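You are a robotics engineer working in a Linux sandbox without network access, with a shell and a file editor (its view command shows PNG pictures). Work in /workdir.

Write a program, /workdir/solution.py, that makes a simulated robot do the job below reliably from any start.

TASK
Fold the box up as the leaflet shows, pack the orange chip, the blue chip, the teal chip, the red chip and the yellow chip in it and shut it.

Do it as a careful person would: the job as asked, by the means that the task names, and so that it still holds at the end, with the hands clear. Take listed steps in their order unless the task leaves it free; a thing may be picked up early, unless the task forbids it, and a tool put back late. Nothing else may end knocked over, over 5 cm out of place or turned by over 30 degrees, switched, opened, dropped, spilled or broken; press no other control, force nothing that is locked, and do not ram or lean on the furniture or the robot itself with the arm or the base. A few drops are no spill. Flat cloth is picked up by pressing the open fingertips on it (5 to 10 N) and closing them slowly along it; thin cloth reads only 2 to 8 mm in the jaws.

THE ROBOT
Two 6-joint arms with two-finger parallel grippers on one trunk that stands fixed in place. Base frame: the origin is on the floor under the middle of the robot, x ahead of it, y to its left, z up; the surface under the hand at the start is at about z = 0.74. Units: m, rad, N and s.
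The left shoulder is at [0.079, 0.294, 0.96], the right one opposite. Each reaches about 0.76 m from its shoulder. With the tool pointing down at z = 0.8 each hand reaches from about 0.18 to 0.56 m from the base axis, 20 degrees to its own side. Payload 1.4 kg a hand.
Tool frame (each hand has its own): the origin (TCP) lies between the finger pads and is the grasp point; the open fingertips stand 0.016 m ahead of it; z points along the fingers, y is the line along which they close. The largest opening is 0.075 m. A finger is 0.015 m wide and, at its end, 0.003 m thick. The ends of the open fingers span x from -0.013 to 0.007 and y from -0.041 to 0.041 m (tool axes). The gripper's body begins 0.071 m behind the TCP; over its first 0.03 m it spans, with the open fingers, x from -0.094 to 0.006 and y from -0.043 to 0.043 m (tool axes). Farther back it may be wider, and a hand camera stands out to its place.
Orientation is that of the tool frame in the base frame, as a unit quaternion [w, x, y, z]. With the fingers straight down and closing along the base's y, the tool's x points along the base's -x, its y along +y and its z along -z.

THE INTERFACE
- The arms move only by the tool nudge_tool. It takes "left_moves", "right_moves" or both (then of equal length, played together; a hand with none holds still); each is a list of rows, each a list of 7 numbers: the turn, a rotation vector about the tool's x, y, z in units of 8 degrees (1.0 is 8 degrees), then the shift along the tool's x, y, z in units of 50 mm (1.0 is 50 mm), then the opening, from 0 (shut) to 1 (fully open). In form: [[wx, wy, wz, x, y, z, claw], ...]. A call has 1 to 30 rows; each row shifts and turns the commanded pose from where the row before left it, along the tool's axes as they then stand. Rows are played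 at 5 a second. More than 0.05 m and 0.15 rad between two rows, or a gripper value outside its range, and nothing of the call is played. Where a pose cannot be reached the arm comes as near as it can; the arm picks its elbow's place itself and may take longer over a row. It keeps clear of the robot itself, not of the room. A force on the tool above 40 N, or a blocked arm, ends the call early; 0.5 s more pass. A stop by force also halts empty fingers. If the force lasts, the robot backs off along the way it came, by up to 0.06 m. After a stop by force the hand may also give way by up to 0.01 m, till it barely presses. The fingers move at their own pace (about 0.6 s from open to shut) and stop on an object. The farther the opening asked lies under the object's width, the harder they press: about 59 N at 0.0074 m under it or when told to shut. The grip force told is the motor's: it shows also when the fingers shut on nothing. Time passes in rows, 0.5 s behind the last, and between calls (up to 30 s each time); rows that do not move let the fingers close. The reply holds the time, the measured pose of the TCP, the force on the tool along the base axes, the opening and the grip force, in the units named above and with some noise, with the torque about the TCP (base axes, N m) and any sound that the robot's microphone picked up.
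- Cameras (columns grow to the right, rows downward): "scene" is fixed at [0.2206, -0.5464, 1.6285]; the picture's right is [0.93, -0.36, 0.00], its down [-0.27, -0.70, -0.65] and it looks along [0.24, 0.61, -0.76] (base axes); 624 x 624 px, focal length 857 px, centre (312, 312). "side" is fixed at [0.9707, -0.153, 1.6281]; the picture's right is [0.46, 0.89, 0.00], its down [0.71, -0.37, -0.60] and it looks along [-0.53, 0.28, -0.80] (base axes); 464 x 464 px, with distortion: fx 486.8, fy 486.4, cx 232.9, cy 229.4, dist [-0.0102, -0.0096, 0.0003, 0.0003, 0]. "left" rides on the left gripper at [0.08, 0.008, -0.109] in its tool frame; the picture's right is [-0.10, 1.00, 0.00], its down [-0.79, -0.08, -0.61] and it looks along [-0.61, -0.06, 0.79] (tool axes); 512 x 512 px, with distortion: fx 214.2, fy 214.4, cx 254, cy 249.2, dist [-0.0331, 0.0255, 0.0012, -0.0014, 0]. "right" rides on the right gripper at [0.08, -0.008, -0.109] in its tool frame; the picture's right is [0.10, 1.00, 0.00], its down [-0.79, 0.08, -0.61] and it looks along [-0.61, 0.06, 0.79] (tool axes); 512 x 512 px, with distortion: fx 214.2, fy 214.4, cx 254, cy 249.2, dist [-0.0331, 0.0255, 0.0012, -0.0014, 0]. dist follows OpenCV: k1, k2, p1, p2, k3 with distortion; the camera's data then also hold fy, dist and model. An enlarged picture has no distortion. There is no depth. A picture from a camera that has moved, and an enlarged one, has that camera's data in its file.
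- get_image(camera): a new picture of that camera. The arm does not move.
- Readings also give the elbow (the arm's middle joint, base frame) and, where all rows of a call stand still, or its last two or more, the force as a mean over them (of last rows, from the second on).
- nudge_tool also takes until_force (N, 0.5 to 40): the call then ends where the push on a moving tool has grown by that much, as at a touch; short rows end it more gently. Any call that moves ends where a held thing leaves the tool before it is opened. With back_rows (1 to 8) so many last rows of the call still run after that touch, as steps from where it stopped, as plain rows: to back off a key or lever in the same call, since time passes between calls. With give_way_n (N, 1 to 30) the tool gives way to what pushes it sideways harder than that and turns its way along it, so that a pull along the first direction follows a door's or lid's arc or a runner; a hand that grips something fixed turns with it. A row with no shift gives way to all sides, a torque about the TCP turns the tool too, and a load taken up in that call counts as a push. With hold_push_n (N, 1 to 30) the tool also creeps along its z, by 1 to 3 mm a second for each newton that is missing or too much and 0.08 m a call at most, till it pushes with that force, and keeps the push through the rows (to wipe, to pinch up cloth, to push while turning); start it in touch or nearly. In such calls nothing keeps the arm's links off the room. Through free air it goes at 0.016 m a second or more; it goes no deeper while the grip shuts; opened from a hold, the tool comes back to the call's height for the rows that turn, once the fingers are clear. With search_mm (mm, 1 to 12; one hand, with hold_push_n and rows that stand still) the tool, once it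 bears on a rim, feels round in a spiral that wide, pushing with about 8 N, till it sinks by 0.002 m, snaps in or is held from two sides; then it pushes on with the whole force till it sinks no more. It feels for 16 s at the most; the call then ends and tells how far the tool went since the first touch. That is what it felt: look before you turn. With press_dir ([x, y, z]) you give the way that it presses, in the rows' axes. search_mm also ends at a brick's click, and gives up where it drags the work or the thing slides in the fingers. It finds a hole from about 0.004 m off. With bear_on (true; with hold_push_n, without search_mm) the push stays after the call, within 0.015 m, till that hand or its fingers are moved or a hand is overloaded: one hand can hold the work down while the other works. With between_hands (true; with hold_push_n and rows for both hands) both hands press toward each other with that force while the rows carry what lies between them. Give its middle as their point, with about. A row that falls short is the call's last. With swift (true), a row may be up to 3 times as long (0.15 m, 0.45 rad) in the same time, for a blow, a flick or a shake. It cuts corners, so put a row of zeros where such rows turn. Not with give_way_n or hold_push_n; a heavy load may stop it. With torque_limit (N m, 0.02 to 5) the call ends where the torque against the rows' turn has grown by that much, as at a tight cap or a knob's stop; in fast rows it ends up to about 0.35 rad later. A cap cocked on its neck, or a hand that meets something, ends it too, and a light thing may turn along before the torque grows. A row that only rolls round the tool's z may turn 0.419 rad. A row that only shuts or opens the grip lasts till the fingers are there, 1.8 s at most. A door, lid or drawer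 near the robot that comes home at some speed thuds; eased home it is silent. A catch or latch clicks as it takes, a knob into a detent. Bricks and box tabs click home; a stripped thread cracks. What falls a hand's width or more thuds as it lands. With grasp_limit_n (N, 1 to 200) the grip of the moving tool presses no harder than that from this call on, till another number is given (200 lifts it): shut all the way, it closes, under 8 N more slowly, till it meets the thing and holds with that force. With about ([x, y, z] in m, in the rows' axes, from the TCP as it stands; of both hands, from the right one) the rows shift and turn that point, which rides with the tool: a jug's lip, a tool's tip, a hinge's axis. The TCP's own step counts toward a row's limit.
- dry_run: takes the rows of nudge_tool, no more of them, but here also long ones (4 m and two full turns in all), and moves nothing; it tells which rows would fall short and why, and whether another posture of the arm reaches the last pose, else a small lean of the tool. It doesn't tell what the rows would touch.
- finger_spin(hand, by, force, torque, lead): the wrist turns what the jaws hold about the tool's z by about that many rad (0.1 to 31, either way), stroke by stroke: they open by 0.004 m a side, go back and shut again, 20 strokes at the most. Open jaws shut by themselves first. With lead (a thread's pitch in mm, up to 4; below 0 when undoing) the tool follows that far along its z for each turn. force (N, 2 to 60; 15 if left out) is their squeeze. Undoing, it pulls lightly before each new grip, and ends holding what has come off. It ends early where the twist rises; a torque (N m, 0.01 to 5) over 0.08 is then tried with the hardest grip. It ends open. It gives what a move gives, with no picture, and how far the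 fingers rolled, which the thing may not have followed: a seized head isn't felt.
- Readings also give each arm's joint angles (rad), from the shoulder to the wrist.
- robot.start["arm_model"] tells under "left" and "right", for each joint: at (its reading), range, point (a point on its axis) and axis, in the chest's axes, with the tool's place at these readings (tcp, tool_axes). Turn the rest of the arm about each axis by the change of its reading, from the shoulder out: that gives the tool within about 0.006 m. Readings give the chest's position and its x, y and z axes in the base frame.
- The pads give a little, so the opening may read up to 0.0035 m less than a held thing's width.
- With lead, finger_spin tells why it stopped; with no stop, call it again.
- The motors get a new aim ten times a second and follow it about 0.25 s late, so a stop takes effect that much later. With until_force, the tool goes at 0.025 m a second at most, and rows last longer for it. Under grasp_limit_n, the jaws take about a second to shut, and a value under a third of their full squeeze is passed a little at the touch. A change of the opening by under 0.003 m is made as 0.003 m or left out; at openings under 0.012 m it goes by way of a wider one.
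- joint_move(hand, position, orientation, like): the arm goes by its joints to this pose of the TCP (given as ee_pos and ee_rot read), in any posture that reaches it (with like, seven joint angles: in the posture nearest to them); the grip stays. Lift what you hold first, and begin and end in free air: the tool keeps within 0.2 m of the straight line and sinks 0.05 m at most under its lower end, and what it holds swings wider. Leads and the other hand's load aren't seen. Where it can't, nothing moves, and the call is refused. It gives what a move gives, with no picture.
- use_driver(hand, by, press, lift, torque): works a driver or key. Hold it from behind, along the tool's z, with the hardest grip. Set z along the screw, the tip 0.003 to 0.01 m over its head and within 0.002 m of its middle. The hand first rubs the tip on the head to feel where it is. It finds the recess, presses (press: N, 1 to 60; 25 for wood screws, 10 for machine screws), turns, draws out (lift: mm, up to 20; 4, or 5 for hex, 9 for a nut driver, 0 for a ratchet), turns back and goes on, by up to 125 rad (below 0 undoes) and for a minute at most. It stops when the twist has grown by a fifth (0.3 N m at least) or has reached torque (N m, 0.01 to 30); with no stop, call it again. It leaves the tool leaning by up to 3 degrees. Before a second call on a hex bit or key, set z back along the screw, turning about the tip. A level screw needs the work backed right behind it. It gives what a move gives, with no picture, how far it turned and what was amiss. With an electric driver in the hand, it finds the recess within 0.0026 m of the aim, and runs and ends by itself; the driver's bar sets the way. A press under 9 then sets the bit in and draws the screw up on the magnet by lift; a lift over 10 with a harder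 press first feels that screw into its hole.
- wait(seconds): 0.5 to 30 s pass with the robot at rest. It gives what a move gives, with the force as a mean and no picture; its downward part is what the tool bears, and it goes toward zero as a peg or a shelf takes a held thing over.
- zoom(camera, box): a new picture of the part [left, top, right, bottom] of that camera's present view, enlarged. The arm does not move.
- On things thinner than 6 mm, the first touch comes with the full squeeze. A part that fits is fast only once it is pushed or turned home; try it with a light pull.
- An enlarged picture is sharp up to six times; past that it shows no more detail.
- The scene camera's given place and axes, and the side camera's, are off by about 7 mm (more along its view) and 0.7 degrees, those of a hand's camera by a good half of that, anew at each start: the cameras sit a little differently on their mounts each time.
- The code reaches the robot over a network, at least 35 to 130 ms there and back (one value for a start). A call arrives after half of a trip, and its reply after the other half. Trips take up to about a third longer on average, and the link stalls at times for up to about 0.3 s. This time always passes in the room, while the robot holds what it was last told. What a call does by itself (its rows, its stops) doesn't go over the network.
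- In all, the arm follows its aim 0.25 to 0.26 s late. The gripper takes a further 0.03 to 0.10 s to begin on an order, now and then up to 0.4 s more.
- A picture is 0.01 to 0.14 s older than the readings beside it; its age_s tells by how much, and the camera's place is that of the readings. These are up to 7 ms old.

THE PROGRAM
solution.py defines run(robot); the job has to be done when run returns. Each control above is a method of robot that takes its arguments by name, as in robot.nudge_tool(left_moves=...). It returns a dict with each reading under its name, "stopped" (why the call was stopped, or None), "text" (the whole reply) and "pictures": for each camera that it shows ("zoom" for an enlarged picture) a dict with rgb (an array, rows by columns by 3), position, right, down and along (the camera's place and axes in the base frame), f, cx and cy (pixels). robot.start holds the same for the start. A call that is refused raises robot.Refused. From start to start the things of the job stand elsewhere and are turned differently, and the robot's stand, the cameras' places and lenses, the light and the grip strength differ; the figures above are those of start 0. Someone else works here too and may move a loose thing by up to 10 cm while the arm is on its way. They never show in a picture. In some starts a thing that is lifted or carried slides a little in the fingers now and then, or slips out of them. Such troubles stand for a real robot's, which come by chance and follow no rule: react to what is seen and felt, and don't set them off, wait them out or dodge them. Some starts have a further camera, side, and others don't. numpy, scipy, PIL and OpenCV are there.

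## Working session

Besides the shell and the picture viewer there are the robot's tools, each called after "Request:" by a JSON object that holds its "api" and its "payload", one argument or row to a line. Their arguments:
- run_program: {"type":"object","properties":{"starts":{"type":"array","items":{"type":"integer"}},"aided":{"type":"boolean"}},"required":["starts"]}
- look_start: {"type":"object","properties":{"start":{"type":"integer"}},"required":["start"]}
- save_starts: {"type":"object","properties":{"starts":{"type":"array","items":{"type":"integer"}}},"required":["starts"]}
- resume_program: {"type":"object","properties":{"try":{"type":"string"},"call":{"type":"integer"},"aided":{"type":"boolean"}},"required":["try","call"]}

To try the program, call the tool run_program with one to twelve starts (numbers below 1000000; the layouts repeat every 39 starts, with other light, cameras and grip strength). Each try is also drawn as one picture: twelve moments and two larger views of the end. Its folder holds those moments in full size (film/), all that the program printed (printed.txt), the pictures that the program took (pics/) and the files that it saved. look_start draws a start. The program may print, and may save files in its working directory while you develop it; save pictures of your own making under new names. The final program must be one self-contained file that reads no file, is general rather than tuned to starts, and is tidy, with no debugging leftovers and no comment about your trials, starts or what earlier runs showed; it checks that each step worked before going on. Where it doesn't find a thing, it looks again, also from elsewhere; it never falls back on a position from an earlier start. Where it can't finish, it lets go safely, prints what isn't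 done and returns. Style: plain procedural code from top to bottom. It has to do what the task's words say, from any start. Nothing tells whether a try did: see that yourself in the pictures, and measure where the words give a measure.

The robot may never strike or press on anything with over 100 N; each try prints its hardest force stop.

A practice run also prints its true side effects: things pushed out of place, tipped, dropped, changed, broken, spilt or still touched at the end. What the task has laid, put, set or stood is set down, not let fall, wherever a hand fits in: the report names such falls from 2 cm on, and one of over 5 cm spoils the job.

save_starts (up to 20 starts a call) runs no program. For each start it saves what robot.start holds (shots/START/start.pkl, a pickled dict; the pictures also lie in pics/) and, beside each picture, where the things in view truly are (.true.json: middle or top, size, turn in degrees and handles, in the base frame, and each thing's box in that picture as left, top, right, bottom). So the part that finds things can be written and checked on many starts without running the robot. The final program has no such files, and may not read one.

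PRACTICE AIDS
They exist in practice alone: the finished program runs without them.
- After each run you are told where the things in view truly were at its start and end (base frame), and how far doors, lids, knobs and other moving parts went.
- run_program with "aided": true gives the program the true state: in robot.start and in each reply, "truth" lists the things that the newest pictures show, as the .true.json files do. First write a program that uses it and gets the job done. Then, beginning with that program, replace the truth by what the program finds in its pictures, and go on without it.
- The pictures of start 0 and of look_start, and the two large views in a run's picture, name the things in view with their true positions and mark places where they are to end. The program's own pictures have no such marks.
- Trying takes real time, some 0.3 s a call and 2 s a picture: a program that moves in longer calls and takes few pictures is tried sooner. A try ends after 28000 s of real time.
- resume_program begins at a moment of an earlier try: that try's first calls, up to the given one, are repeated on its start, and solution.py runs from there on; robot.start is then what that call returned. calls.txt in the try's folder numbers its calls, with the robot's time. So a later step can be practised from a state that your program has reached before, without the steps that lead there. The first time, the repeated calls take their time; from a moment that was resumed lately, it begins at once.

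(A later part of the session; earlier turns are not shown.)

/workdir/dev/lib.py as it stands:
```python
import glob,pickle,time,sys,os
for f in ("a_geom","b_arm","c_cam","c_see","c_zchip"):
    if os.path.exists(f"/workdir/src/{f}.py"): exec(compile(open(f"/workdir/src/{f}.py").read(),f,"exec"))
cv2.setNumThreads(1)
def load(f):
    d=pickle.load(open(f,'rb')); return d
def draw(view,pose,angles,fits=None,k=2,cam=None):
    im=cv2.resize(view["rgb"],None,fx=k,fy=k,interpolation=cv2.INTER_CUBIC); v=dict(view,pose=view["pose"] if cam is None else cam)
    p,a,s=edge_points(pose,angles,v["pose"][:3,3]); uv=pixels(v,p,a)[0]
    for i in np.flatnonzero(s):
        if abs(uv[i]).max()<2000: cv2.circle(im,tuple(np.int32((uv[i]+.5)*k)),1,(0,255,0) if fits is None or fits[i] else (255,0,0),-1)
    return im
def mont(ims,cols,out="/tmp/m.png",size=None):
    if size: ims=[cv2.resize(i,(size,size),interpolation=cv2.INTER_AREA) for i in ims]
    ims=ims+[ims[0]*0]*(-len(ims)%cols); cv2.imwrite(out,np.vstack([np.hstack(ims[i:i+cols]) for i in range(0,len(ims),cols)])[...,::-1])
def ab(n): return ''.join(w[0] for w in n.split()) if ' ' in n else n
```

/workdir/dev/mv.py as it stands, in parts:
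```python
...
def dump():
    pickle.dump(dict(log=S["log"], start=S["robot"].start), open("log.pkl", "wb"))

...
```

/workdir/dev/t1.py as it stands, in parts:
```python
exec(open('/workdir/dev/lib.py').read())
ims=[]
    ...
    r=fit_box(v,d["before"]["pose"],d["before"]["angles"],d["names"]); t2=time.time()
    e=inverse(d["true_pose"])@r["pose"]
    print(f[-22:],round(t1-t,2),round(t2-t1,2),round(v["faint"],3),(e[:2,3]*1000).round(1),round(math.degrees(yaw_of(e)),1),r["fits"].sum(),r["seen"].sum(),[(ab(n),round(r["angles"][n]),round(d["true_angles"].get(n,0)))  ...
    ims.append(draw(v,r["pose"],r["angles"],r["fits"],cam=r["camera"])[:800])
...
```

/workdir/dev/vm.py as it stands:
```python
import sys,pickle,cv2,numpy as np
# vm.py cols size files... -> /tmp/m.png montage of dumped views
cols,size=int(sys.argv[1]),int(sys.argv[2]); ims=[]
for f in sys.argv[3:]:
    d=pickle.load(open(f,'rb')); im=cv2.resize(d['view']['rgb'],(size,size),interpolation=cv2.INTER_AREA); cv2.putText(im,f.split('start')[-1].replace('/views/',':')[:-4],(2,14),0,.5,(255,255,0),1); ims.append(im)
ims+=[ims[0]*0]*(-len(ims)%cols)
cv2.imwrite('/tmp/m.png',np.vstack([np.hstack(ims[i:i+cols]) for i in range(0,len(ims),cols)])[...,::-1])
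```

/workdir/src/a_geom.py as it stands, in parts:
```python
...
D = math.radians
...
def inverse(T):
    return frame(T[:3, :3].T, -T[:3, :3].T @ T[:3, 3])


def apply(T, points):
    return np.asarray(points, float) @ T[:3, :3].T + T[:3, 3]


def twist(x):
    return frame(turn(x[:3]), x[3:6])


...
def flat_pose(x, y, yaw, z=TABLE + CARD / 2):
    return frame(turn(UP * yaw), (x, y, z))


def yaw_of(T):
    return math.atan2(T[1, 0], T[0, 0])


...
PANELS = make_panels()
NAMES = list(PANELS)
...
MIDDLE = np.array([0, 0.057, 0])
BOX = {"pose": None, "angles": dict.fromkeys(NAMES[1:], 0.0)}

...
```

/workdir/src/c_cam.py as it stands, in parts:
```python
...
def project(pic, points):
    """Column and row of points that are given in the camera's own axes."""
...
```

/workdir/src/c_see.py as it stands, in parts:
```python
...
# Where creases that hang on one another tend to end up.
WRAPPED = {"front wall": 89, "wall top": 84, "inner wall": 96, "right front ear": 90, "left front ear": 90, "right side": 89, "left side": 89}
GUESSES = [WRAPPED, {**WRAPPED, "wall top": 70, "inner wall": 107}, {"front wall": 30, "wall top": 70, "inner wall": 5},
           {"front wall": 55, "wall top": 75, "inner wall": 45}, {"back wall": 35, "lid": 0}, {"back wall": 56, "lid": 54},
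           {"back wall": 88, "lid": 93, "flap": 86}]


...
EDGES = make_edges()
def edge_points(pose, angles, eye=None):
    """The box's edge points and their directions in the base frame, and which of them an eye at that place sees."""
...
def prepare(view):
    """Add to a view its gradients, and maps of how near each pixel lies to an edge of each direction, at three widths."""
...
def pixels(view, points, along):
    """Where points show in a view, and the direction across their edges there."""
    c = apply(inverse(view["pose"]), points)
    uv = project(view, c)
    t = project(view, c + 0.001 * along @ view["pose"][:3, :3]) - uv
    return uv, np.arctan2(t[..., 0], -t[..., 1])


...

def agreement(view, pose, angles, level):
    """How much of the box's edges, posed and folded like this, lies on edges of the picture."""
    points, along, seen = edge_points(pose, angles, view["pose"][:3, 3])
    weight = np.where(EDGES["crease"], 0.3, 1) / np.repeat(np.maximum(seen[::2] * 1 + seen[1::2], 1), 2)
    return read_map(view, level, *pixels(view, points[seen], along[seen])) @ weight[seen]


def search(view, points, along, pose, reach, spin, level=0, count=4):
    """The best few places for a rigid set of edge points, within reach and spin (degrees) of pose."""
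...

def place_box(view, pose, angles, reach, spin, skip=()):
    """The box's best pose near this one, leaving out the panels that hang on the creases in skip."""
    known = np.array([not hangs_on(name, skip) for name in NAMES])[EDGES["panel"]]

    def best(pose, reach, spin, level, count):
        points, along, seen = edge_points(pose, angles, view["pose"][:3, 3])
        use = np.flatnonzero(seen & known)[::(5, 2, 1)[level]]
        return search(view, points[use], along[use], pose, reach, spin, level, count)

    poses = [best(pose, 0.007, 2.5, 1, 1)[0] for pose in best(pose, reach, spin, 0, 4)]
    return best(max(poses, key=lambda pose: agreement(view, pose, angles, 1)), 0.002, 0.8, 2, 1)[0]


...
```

View /tmp/m.png

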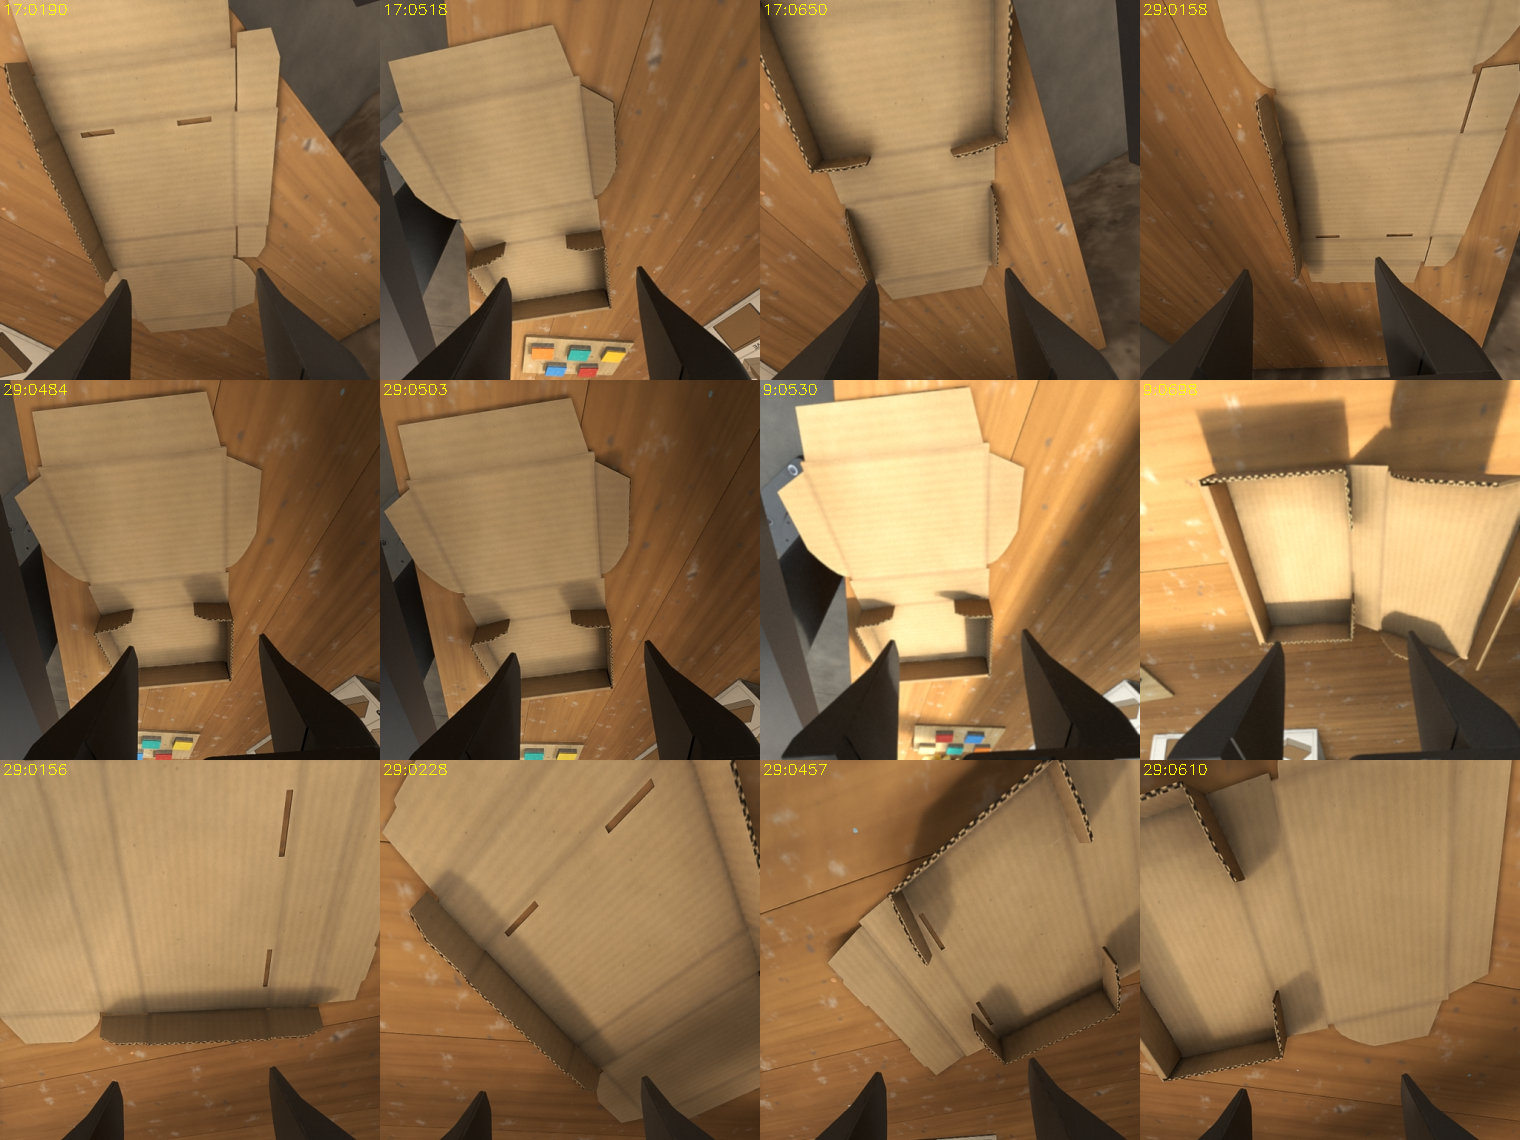

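```bash
cd /workdir/src; cp c_see.py /tmp/c_see_old.py; python3 - <<'P'
import re
s=open('c_see.py').read()
a=s.index("def place_box"); head=s[:a]
head=head.replace('''GUESSES = [WRAPPED, {**WRAPPED, "wall top": 70, "inner wall": 107}, {"front wall": 30, "wall top": 70, "inner wall": 5},
           {"front wall": 55, "wall top": 75, "inner wall": 45}, {"back wall": 35, "lid": 0}, {"back wall": 56, "lid": 54},
           {"back wall": 88, "lid": 93, "flap": 86}]
''','''GUESSES = [WRAPPED, {"front wall": 30, "wall top": 75, "inner wall": 5}, {"front wall": 55, "wall top": 75, "inner wall": 45},
           {"back wall": 35, "lid": 0}, {"back wall": 57, "lid": 54, "flap": 30}, {"back wall": 88, "lid": 70, "flap": 30},
           {"back wall": 88, "lid": 93, "flap": 86}]
''')
tail='''def known_edges(creases):
    """Which edge points do not hang on any of these creases."""
    def hangs(name):
        return name is not None and (name in creases or hangs(PANELS[name][0]))

    return np.array([not hangs(name) for name in NAMES])[EDGES["panel"]]


def place_box(view, pose, angles, reach, spin, known):
    """The box's best pose within reach and spin of this one, by its known edge points."""
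    def best(pose, reach, spin, level, count):
        points, along, seen = edge_points(pose, angles, view["pose"][:3, 3])
        use = np.flatnonzero(seen & known)[::(5, 2, 1)[level]]
        return search(view, points[use], along[use], pose, reach, spin, level, count)

    poses = [best(pose, 0.007, 2.5, 1, 1)[0] for pose in best(pose, reach, spin, 0, 4 if reach < 0.05 else 10)]
    return max(poses, key=lambda pose: agreement(view, pose, angles, 1, known))


def refine(view, pose, angles, known, loose={}, camera=(D(0.1), 0.0006), widths=(3, 2, 1.5, 1.5)):
    """Fit the camera, the box's pose and the loose creases (name: spread in degrees) to the nearest edges of the picture.

    Gives the view with its camera refitted, the pose, the angles, the share of edge points that fit and the fit's information.
    """
    spread = np.r_[np.repeat(camera, 3), [0.02, 0.02, 0.2] if camera[1] < 0.01 else [1e-6] * 3, list(loose.values())]

    def state(x):
        x = x * spread
        return (dict(view, pose=view["pose"] @ twist(x[:6])), pose @ flat_pose(*x[6:9], z=0),
                {**angles, **{name: angles[name] + d for name, d in zip(loose, x[9:])}})

    def where(x):
        moved, *box = state(x)
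        return pixels(moved, *(part[seen] for part in edge_points(*box)))

    x = np.zeros(len(spread))
    for width in widths:
        moved, *box = state(x)
        points, along, seen = edge_points(*box, moved["pose"][:3, 3])
        uv = np.clip(pixels(moved, points, along)[0] + 0.5, 0, np.array(view["free"].shape[::-1]) - 1).astype(int)
        seen &= known & view["free"][uv[:, 1], uv[:, 0]]
        if seen.sum() < 60:
            return dict(share=0)
        uv, across = where(x)
        n = np.c_[np.cos(across), np.sin(across)]
        steps = np.linspace(-width - 1, width + 1, 25)
        line = np.float32(uv[:, None] + steps[:, None] * n[:, None])
        g = cv2.remap(view["gradients"], line[..., 0], line[..., 1], cv2.INTER_LINEAR)
        r = np.linalg.norm(g[..., :2] * n[:, None, :1] + g[..., 2:] * n[:, None, 1:], axis=2)
        peak = (r[:, 1:-1] >= r[:, :-2]) & (r[:, 1:-1] > r[:, 2:]) & (r[:, 1:-1] > view["faint"])
        worth = peak * np.minimum(r[:, 1:-1] / view["faint"], 3) * np.exp(-0.5 * (steps[1:-1] / width * 1.5) ** 2)
        offset, found = steps[1:-1][worth.argmax(1)], worth.max(1) > 0
        J = np.array([np.sum((where(x + 1e-3 * d)[0] - uv) * n, 1) * 1e3 for d in np.eye(len(x))]).T
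        dx = np.zeros(len(x))
        for scale in (width, width / 2, width / 2.5):
            weight = found / (1 + ((offset - J @ dx) / scale) ** 2) ** 2 / (2.5 * scale) ** 2
            information = J.T @ (J * weight[:, None]) + np.eye(len(x))
            dx = np.linalg.solve(information, J.T @ (weight * offset) - x)
        x = x + dx
    moved, pose, angles = state(x)
    return dict(view=moved, pose=pose, angles=angles, share=np.mean(found & (abs(offset - J @ dx) < 1)),
                information=information / np.outer(spread, spread))


def worth(fits, angles, levels=(1, 2)):
    return sum(agreement(fit["view"], fit["pose"], angles, level) for fit in fits for level in levels)


def scan(fits, angles, name, span, step, levels):
    """The angles with this crease at its best within span of where it is; a change has to earn a little."""
    choices = [{**angles, name: angles[name] + change} for change in np.arange(-span, span + 1, step)]
    return max(choices, key=lambda choice: worth(fits, choice, levels) - 0.05 * abs(choice[name] - angles[name]))


def loose_creases(names):
    """The creases, besides these, that are bent and not locked in the front wall."""
    return [name for name, angle in BOX["angles"].items() if angle > 3 and name not in names and not (BOX["wrapped"] and name in WRAPPED)]


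def fit_box(view, names):
    """Find the box in a view by all of it that does not hang on the named creases; None if it does not show there."""
    known, bent = known_edges(names), loose_creases(names)
    for reach, spin in ((0.03, 12), (0.14, 40), (0.25, 180)):
        fit = dict(view=view, pose=place_box(view, BOX["pose"], BOX["angles"], reach, spin, known))
        angles = BOX["angles"]
        for name in bent:
            angles = scan([fit], angles, name, 14, 2, [1])
        fit = refine(view, fit["pose"], angles, known, dict.fromkeys(bent, 3))
        if fit["share"] > 0.52:
            return fit
    return None


def fit_creases(fits, names):
    """The named creases' angles by all these views, as a last fit, and by how much that beats any other reading."""
    angles = fits[-1]["angles"]
    if len(names) == 1:
        # A crease that was bent further seldom stands lower than before, and never stays far past square.
        choices = [{**angles, names[0]: a} for a in range(-2, 112, 2)]
        worths = np.array([worth(fits, choice) - 0.5 * np.clip(angles[names[0]] - 8 - choice[names[0]], 0, 16)
                           - max(0, choice[names[0]] - 96) for choice in choices])
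    else:
        choices = [angles] + [{**angles, **guess} for guess in GUESSES if names[0] in guess]
        for span, step, levels in ((18, 3, (0, 1)), (6, 1.5, (1, 2))):
            for name in names:
                choices = [scan(fits, choice, name, span, step, levels) for choice in choices]
        worths = np.array([worth(fits, choice) for choice in choices])
    best = choices[worths.argmax()]
    others = [w for w, choice in zip(worths, choices) if abs(choice[names[0]] - best[names[0]]) > 9]
    fit = refine(fits[-1]["view"], fits[-1]["pose"], best, known_edges([]), dict.fromkeys(names, 1.5), widths=(2, 1.5))
    return fit, worths.max() - max(others, default=0)
'''
head=head.replace('''def agreement(view, pose, angles, level):''','''def agreement(view, pose, angles, level, known=True):''').replace('''    weight = np.where(EDGES["crease"], 0.3, 1) / np.repeat''','''    weight = known * np.where(EDGES["crease"], 0.3, 1) / np.repeat''')
open('c_see.py','w').write(head+tail)
g=open('a_geom.py').read().replace('BOX = {"pose": None, "angles": dict.fromkeys(NAMES[1:], 0.0)}','BOX = {"pose": None, "angles": dict.fromkeys(NAMES[1:], 0.0), "wrapped": False}'); open('a_geom.py','w').write(g)
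P
cat > ../dev/t2.py <<'P'
exec(open('/workdir/dev/lib.py').read())
from multiprocessing import Pool
def one(f):
    d=load(f)
    if d["kind"]!="look": return None
    names=d["names"]; BOX.update(d["before"]); BOX["wrapped"]=BOX["angles"]["inner wall"]>60 and "inner wall" not in names
    if BOX["wrapped"]: BOX["angles"].update(WRAPPED)
    if names==("back wall","lid") and BOX["angles"]["back wall"]<5: names=names[:1]
    t=time.time(); v=prepare(d["view"]); r=fit_box(v,names); m=99
    if r is None: return (f,None)
    if names: r,m=fit_creases([r],names)
    e=inverse(d["true_pose"])@r["pose"]; ta={**d["before"]["angles"],**d["true_angles"]}
    return dict(f=f,hand=v["hand"],xy=(r["pose"]-d["true_pose"])[:2,3]*1000,yaw=math.degrees(yaw_of(e)),share=r["share"],m=m,t=time.time()-t,
      named=[(ab(n),r["angles"][n],ta[n],d["when"].get(n,0)>=d["call"]-8) for n in names],
      other=[(ab(n),round(r["angles"][n]),round(ta[n])) for n in NAMES[1:] if n not in names and abs(r["angles"][n]-ta[n])>9 and d["when"].get(n,0)>=d["call"]-8])
fs=[f for r in sys.argv[1:] for f in sorted(glob.glob(f"/workdir/runs/{r}/views/*.pkl"))]
with Pool(2) as p: res=[r for r in p.map(one,fs,4) if r]
pickle.dump(res,open('/tmp/res.pkl','wb')); bad=0
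for r in res:
    if isinstance(r,tuple): print(r); continue
    if np.linalg.norm(r["xy"])>6 or abs(r["yaw"])>1.5 or any(abs(a-b)>6 and ok for n,a,b,ok in r["named"][:1]):
        bad+=1
        if bad<30: print(r["f"][14:-4].replace("views/",""),r["hand"][0],r["xy"].round(1),round(r["yaw"],1),round(r["share"],2),"m",round(r["m"],1),[(n,round(a),round(b)) for n,a,b,ok in r["named"] if ok],r["other"][:3])
res=[r for r in res if isinstance(r,dict)]; print("bad",bad,"of",len(res),"other",sum(bool(r["other"]) for r in res),"time",np.mean([r["t"] for r in res]).round(2),"fit share",np.percentile([r["share"] for r in res],[1,5,50]).round(2),"margin",np.percentile([r["m"] for r in res if r["named"]],[5,10,25,50]).round(1))
for run in sorted({r["f"].split("/")[3] for r in res}):
    s=[run]
    for h in ("left","right"):
        q=np.array([[*r["xy"],r["yaw"]] for r in res if run+"/" in r["f"] and r["hand"]==h])
        if len(q): s+=[h[0],np.median(q,0).round(1),(1.48*np.median(abs(q-np.median(q,0)),0)).round(1)]
    print(*s)
by={}
for r in res:
    for n,a,b,ok in r["named"]:
        if ok: by.setdefault(n[1:] if n[0] in "lr" and n!="lid" else n,[]).append(a-b)
print({n:(round(float(np.median(e)),1),round(float(np.percentile(np.abs(e),90)),1)) for n,e in by.items()})
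P
cd ../runs; export OMP_NUM_THREADS=1; time python3 ../dev/t2.py '094*' '088*' 2>&1 | cut -c1-200
```

```text
094_start17/0111 l [-3.5 -5.2] 0.3 0.58 m 99 [] []
094_start17/0190 l [0.3 0.8] 0.0 0.87 m 4.9 [('ls', 20, 9)] []
094_start17/0531 l [ 1.3 -0.7] -0.3 0.78 m 0.2 [('rw', 90, 54)] []
094_start17/0898 r [0.8 1.5] 0.2 0.57 m 27.5 [('bw', 50, 58), ('lid', 54, 53)] [('rw', 104, 90), ('lw', 76, 90)]
094_start17/0938 r [ 0.7 -0.1] 0.4 0.5 m 32.6 [('bw', 55, 87), ('lid', 36, 56)] [('flap', 36, -20)]
094_start17/0956 r [0.7 0.9] 0.1 0.51 m 32.1 [('bw', 41, 62), ('lid', 51, 57)] [('flap', 30, -19), ('rw', 76, 86), ('lw', 74, 87)]
094_start29/0484 l [-2.6  3.1] -0.2 0.73 m 3.3 [('rw', 24, 0)] []
094_start29/0493 l [-2.   4.1] 0.2 0.71 m 4.5 [('rw', 22, 5)] []
094_start29/0646 l [-2.9  2.1] -0.6 0.7 m 5.2 [('flap', 0, 12)] []
094_start29/0659 l [-2.2  1.7] 0.0 0.66 m 19.8 [('flap', 48, 41)] []
094_start6/0170 l [1.8 0.6] 0.3 0.75 m 6.4 [('rs', 109, 85)] []
094_start6/0511 l [1.9 1.4] -0.2 0.85 m 5.7 [('rw', 14, 7)] []
094_start6/0877 r [0.4 2. ] 0.1 0.62 m 39.0 [('bw', 46, 58), ('lid', 57, 52)] [('rw', 73, 87), ('lw', 77, 87)]
094_start6/0957 r [0.2 1.2] -0.0 0.7 m 89.5 [('bw', 52, 87), ('lid', 54, 55)] []
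094_start9/0191 l [-1.6  2.1] -0.4 0.79 m 0.4 [('ls', 30, 0)] []
094_start9/0427 l [2.8 3.3] 0.8 0.59 m 6.7 [('wt', 16, 29)] []
094_start9/0530 l [1.4 2.5] 0.7 0.68 m 8.0 [('rw', 22, 5)] []
094_start9/0674 l [-0.3  2.4] -0.5 0.64 m 3.9 [('flap', 32, 19)] []
094_start9/0865 r [0.9 2.3] -0.1 0.63 m 78.0 [('bw', 49, 57), ('lid', 54, 53)] [('lw', 77, 89)]
094_start9/0905 r [0.5 2.2] -0.2 0.61 m 69.7 [('bw', 53, 86), ('lid', 54, 55)] [('flap', 30, -16)]
094_start9/0923 r [0.1 1.7] 0.7 0.62 m 25.7 [('bw', 44, 60), ('lid', 48, 57)] [('flap', 30, -16), ('rw', 72, 85), ('lbe', 92, 105)]
088_start23/0628 l [ 1.4 -0.6] -0.1 0.8 m 43.2 [('fw', 33, 22), ('wt', 75, 88), ('iw', 5, 2)] []
088_start29/0513 l [0.2 1.8] -0.3 0.71 m 16.0 [('wt', 58, 68)] [('iw', 22, 8)]
bad 23 of 406 other 26 time 0.57 fit share [0.57 0.64 0.78] margin [ 5.1  7.8 12.1 19.2]
088_start0 l [ 0.2 -0.8 -0. ] [0.4 1.  0.2]
088_start23 l [ 1.1  0.  -0. ] [0.4 0.8 0.2] r [ 1.   5.1 -0.2] [0.2 0.7 0.1]
088_start29 l [-1.1  0.5  0.1] [1.  0.8 0.4] r [ 0.7  1.  -0.3] [0.8 0.7 0.4]
088_start38 l [-0.1  0.4 -0. ] [0.6 0.6 0.4]
094_start17 l [1.3 0.5 0.1] [0.9 1.3 0.3] r [0.9 0.7 0.2] [0.3 0.6 0.2]
094_start29 l [-1.3  1.2  0.1] [1.6 1.  0.3] r [ 1.5  0.7 -0.7] [1.4 1.2 0.2]
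094_start6 l [ 1.2  1.1 -0.1] [0.7 0.8 0.4] r [ 0.2  1.8 -0.3] [0.3 0.4 0.4]
094_start9 l [0.  2.3 0. ] [1.2 1.3 0.3] r [0.4 1.9 0. ] [0.4 0.4 0.3]
{'s': (0.6, 3.9), 'be': (-0.6, 2.3), 'fe': (0.9, 1.7), 'wt': (1.7, 13.2), 'fw': (0.0, 2.0), 'iw': (0.9, 13.6), 'w': (0.6, 4.6), 'flap': (0.7, 8.8), 'bw': (-5.8, 32.5), 'lid': (-2.9, 17.5)}
real	2m7.280s
user	3m41.651s
sys	0m7.843s
```

```bash
cd /workdir; python3 - <<'P'
import json,glob,pickle,numpy as np
rows=[]
for s in range(39):
    T={}
    for f in glob.glob(f"shots/{s}/pics/*.true.json"):
        j=json.load(open(f)); j=j if isinstance(j,list) else j.get("things",j)
        for t in j: T[t["name"]]=t
    st=pickle.load(open(f"shots/{s}/start.pkl","rb"))
    if s==0: print(list(T)); print({k:v for k,v in T.items() if "board" in k or k=="red chip"})
    b=T.get("box"); bd=[v for k,v in T.items() if "board" in k]
    print(s,np.round(b["centre"][:2],2),round(b["yaw"]),"|",*( (np.round(bd[0]["centre"][:2],2),round(bd[0]["yaw"])) if bd else ()),"|",np.round(st["left_ee_pos"],2),np.round(st["right_ee_pos"],2),"side" in st["pictures"])
P
cd runs; python3 ../dev/vm.py 5 300 $(python3 - <<'P'
import glob,pickle
for r in ("094_start9","094_start29","094_start17","094_start6"):
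    fs=sorted(glob.glob(r+"/views/*.pkl")); k=[(f,pickle.load(open(f,'rb'))["kind"]) for f in fs]
    c=[i for i,(f,kk) in enumerate(k) if kk=="chip"]
    print([f for f,kk in k if kk=="board"][0],k[c[0]][0],k[c[2]][0],k[c[-1]][0],k[c[-1]+1][0])
P
)
```

```text
['box', 'orange chip', 'box inside', 'blue chip', 'teal chip', 'red chip', 'yellow chip', 'box left back ear', 'box left side', 'box back wall', 'box left lid wing', 'box lid', 'blue work shorts', 'box left front ear', 'box front wall', 'box wall top']
{'red chip': {'name': 'red chip', 'centre': [0.391, -0.032, 0.757], 'size': [0.05, 0.05, 0.016], 'yaw': 94.0, 'tilt': 0, 'foot_top_z': [0.749, 0.765], 'box': [86, 181, 140, 221]}}
0 [0.35 0.31] 124 | | [0.35 0.19 0.95] [ 0.28 -0.43  0.98] True
1 [0.41 0.16] -87 | | [0.32 0.1  0.95] [ 0.3  -0.55  0.95] True
2 [0.3  0.24] -92 | | [0.34 0.19 0.95] [ 0.27 -0.44  0.99] True
3 [0.39 0.21] -5 | | [0.31 0.12 1.  ] [ 0.26 -0.46  1.  ] True
4 [0.48 0.15] -13 | [ 0.49 -0.2 ] -91 | [0.27 0.03 0.95] [ 0.32 -0.23  1.02] True
5 [0.45 0.18] 2 | [ 0.41 -0.14] -97 | [0.36 0.16 0.95] [ 0.35 -0.18  0.95] True
6 [0.52 0.19] -17 | [ 0.48 -0.14] -81 | [0.32 0.09 0.95] [ 0.26 -0.46  0.99] True
7 [0.5  0.31] -114 | [ 0.42 -0.06] 104 | [0.36 0.17 0.95] [ 0.27 -0.44  0.98] True
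8 [0.41 0.19] -77 | [ 0.41 -0.17] -101 | [0.32 0.08 0.95] [ 0.35 -0.18  0.95] True
9 [0.41 0.2 ] 15 | | [0.26 0.07 0.99] [ 0.31 -0.55  0.95] True
10 [0.38 0.15] -33 | [ 0.33 -0.13] -98 | [0.36 0.16 0.95] [ 0.35 -0.19  0.95] True
11 [0.52 0.33] -19 | | [0.33 0.28 1.02] [ 0.29 -0.41  0.95] True
12 [0.39 0.09] 3 | [ 0.34 -0.24] -92 | [0.27 0.01 0.95] [ 0.34 -0.27  0.95] True
13 [0.51 0.23] -23 | | [0.36 0.17 0.95] [ 0.27 -0.44  0.96] True
14 [0.34 0.27] -76 | [ 0.37 -0.01] -72 | [0.32 0.29 1.01] [ 0.27 -0.04  0.95] True
15 [0.36 0.15] -73 | [ 0.48 -0.2 ] -93 | [0.26 0.09 1.02] [ 0.33 -0.22  1.01] True
16 [0.5  0.06] -55 | [ 0.43 -0.24] -92 | [0.33 0.07 0.95] [ 0.32 -0.23  0.98] True
17 [0.37 0.23] -55 | [ 0.46 -0.06] -87 | [0.3  0.15 0.98] [ 0.32 -0.11  0.95] True
18 [0.5  0.16] 22 | [ 0.46 -0.13] -84 | [0.32 0.11 0.95] [ 0.31 -0.12  1.  ] True
19 [0.48 0.15] -33 | [ 0.46 -0.19] -88 | [0.32 0.11 0.95] [ 0.3  -0.16  1.  ] True
20 [0.48 0.22] -28 | [ 0.43 -0.08] -83 | [0.3  0.14 0.98] [ 0.35 -0.5   0.95] True
21 [0.37 0.12] 35 | [ 0.32 -0.18] -84 | [0.33 0.08 0.95] [ 0.34 -0.26  0.95] True
22 [0.44 0.17] -66 | | [0.32 0.09 0.95] [ 0.33 -0.21  0.95] True
23 [0.5  0.35] -95 | | [0.32 0.29 0.95] [ 0.3  -0.4   0.95] True
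24 [0.5  0.15] -34 | | [0.26 0.08 0.99] [ 0.29 -0.56  0.95] True
25 [0.39 0.24] -50 | | [0.34 0.2  0.95] [ 0.28 -0.43  1.01] True
26 [0.46 0.21] -108 | [ 0.41 -0.08] 178 | [0.34 0.2  0.95] [ 0.26 -0.08  0.99] True
27 [0.28 0.08] -57 | [ 0.33 -0.19] 96 | [0.27 0.03 0.99] [ 0.33 -0.22  0.95] True
28 [0.43 0.24] 124 | | [0.32 0.11 0.95] [ 0.26 -0.46  0.98] True
29 [0.38 0.21] 169 | [ 0.37 -0.18] -86 | [0.31 0.13 0.95] [ 0.38 -0.19  0.95] True
30 [0.34 0.14] 1 | [ 0.36 -0.22] -73 | [0.27 0.07 1.01] [ 0.33 -0.22  0.95] True
31 [0.41 0.16] -29 | [ 0.44 -0.11] -75 | [0.36 0.16 0.95] [ 0.36 -0.16  0.95] True
32 [0.55 0.21] 42 | [ 0.52 -0.15] -90 | [0.32 0.09 0.95] [ 0.36 -0.16  0.95] True
33 [0.41 0.28] 38 | [ 0.44 -0.08] -77 | [0.34 0.21 0.95] [ 0.32 -0.1   0.95] True
34 [0.46 0.2 ] -16 | [ 0.36 -0.06] -95 | [0.33 0.22 0.99] [ 0.32 -0.09  0.95] True
35 [0.5 0.3] 7 | | [0.33 0.21 0.95] [ 0.37 -0.46  0.95] True
36 [0.3  0.19] -97 | [ 0.33 -0.18] -81 | [0.32 0.12 0.95] [ 0.35 -0.18  0.95] True
37 [0.45 0.08] -19 | [ 0.37 -0.24] -87 | [0.27 0.04 0.99] [ 0.29 -0.27  0.95] True
38 [0.42 0.15] -120 | [ 0.34 -0.12] 83 | [0.27 0.07 0.98] [ 0.34 -0.2   0.95] True
```

View /tmp/m.png

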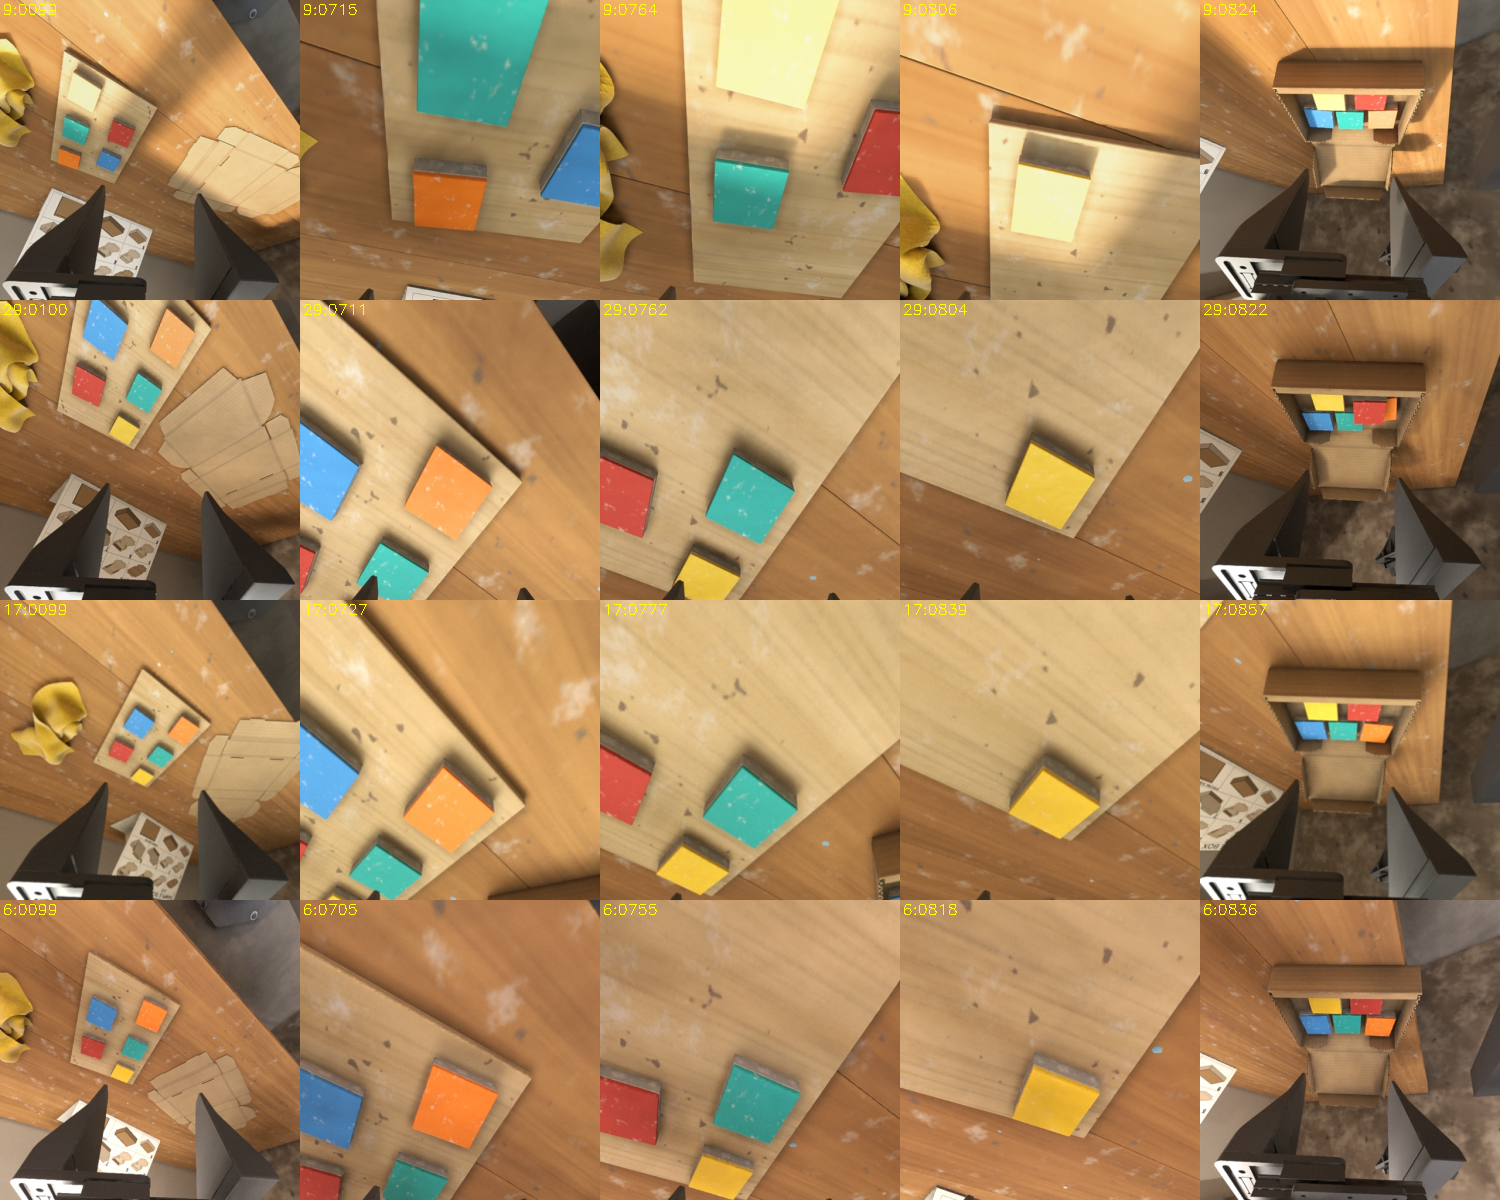

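```bash
cd /workdir; cat > dev/t3.py <<'P'
exec(open('/workdir/dev/lib.py').read())
import json
C=["orange","blue","teal","red","yellow"]; rows=[]
def sample(pic,pose,t,tag):
    p=apply(flat_pose(*t["centre"][:2],D(t["yaw"]),t["centre"][2]+.008),[(x,y,0) for x in (-.012,0,.012) for y in (-.012,0,.012)])
    uv=project(pic,apply(inverse(pose),p)); n=len(pic["rgb"])
    if uv.min()<2 or uv.max()>n-3: return
    c=pic["rgb"][np.int32(uv[:,1]+.5),np.int32(uv[:,0]+.5)]; rows.append((C.index(t["name"].split()[0]),*np.median(c,0),tag))
for s in range(39):
    st=pickle.load(open(f"shots/{s}/start.pkl","rb")); T={}
    for f in glob.glob(f"shots/{s}/pics/*.true.json"):
        j=json.load(open(f)); j=j if isinstance(j,list) else j.get("things",j); cam=f.split("_")[-1].split(".")[0]; pic=st["pictures"][cam]
        for t in j:
            if t["name"].endswith(" chip") and "box" in t:
                l,tp,r,b=t["box"]; n=len(pic["rgb"])
                if l>1 and tp>1 and r<n-1 and b<n-1 and r-l>10:
                    if cam in("left","right"): u,v=(l+r)//2,(tp+2*b)//3
                    else: u,v=(l+r)//2,(3*tp+2*b)//5
                    rows.append((C.index(t["name"].split()[0]),*np.median(pic["rgb"][v-2:v+3,u-2:u+3].reshape(-1,3),0),s))
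for f in glob.glob("runs/0[789]*/views/*.pkl"):
    d=load(f)
    if d["view"]["hand"]=="right":
        for t in d["truth"]:
            if t["name"].endswith(" chip"): sample(d["view"],d["view"]["pose"],t,100)
rows=np.array(rows); pickle.dump(rows,open("/tmp/cols.pkl","wb")); print(len(rows))
im=np.full((800,1600,3),60,np.uint8); col=[(255,140,0),(60,120,255),(0,220,180),(255,40,40),(255,255,0)]
for k,r,g,b,_ in rows:
    h,s,v=cv2.cvtColor(np.float32([[[r,g,b]]])/255,cv2.COLOR_RGB2HSV)[0,0]; h=(h+40)%360
    cv2.circle(im,(int(h*2.8),int(800-s*800)),2,col[int(k)],-1)
    if h<130: cv2.circle(im,(int(800+h*6),int(800-s*800)),2 if v<.98 else 4,col[int(k)],-1 if v<.98 else 1)
for h in range(-30,90,10): cv2.putText(im,str(h),(800+(h+40)*6-8,790),0,.45,(255,255,255),1)
cv2.imwrite("/tmp/m.png",im[...,::-1])
for k in range(5):
    r=rows[(rows[:,0]==k)&(rows[:,1:4].max(1)<250)&(rows[:,1:4].max(1)>120)]; print(C[k],np.median(r[:,1:4]/r[:,1:4].max(1,keepdims=True),0).round(3))
P
python3 dev/t3.py
```

```text
1042
orange [1.    0.561 0.226]
blue [0.398 0.724 1.   ]
teal [0.366 1.    0.93 ]
red [1.    0.379 0.318]
yellow [1.    0.828 0.262]
```

View /tmp/m.png

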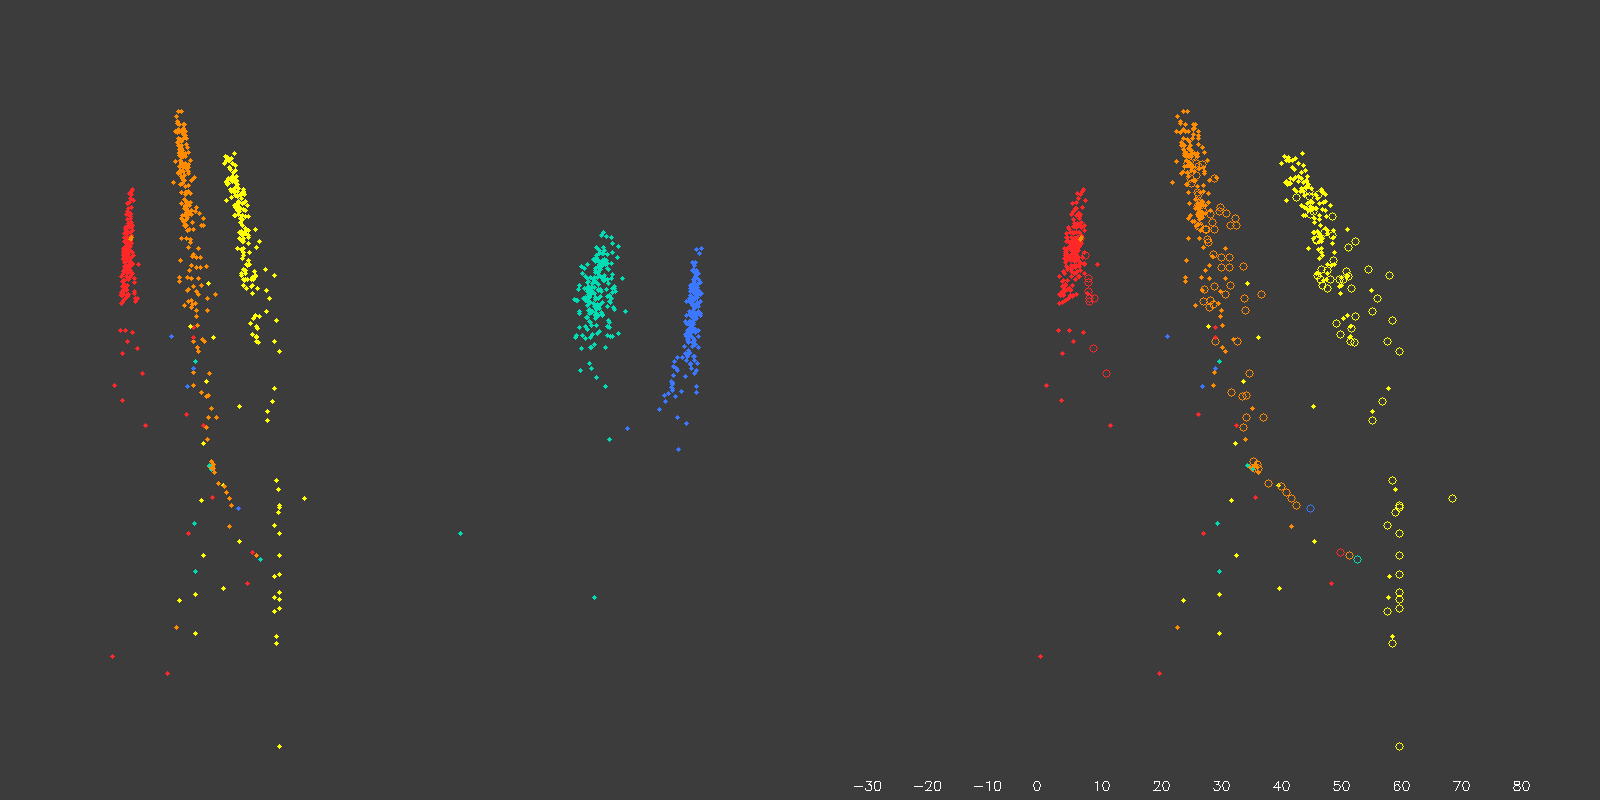

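```bash
cd /workdir; python3 - <<'P'
exec(open('/workdir/dev/lib.py').read())
import json
rows=pickle.load(open("/tmp/cols.pkl","rb"))
S=1-rows[:,1:4].min(1)/rows[:,1:4].max(1)
bad=sorted({int(r[4]) for r,s in zip(rows,S) if r[0]==4 and s<.33 and r[1:4].max()>245 and r[4]<100}); print(bad)
ims=[]
for s in bad:
    st=pickle.load(open(f"shots/{s}/start.pkl","rb"))
    for cam in ("right","left","scene"):
        j=json.load(open(glob.glob(f"shots/{s}/pics/*{cam}.true.json")[0])); j=j if isinstance(j,list) else j.get("things",j)
        b=np.array([t["box"] for t in j if t["name"].endswith(" chip") and "box" in t])
        if len(b)<4 or (cam=="scene" and ims and last==s): continue
        c=(b[:,:2].min(0)+b[:,2:].max(0))//2; h=int(max(b[:,2:].max(0)-b[:,:2].min(0))*.65); rgb=cv2.copyMakeBorder(st["pictures"][cam]["rgb"],300,300,300,300,0)
        im=cv2.resize(rgb[c[1]-h+300:c[1]+h+300,c[0]-h+300:c[0]+h+300],(300,300),interpolation=cv2.INTER_CUBIC); cv2.putText(im,f"{s}{cam}",(2,14),0,.5,(255,0,255),1); ims.append(im); last=s
mont(ims[:15],5)
P
```

```text
[9]
```

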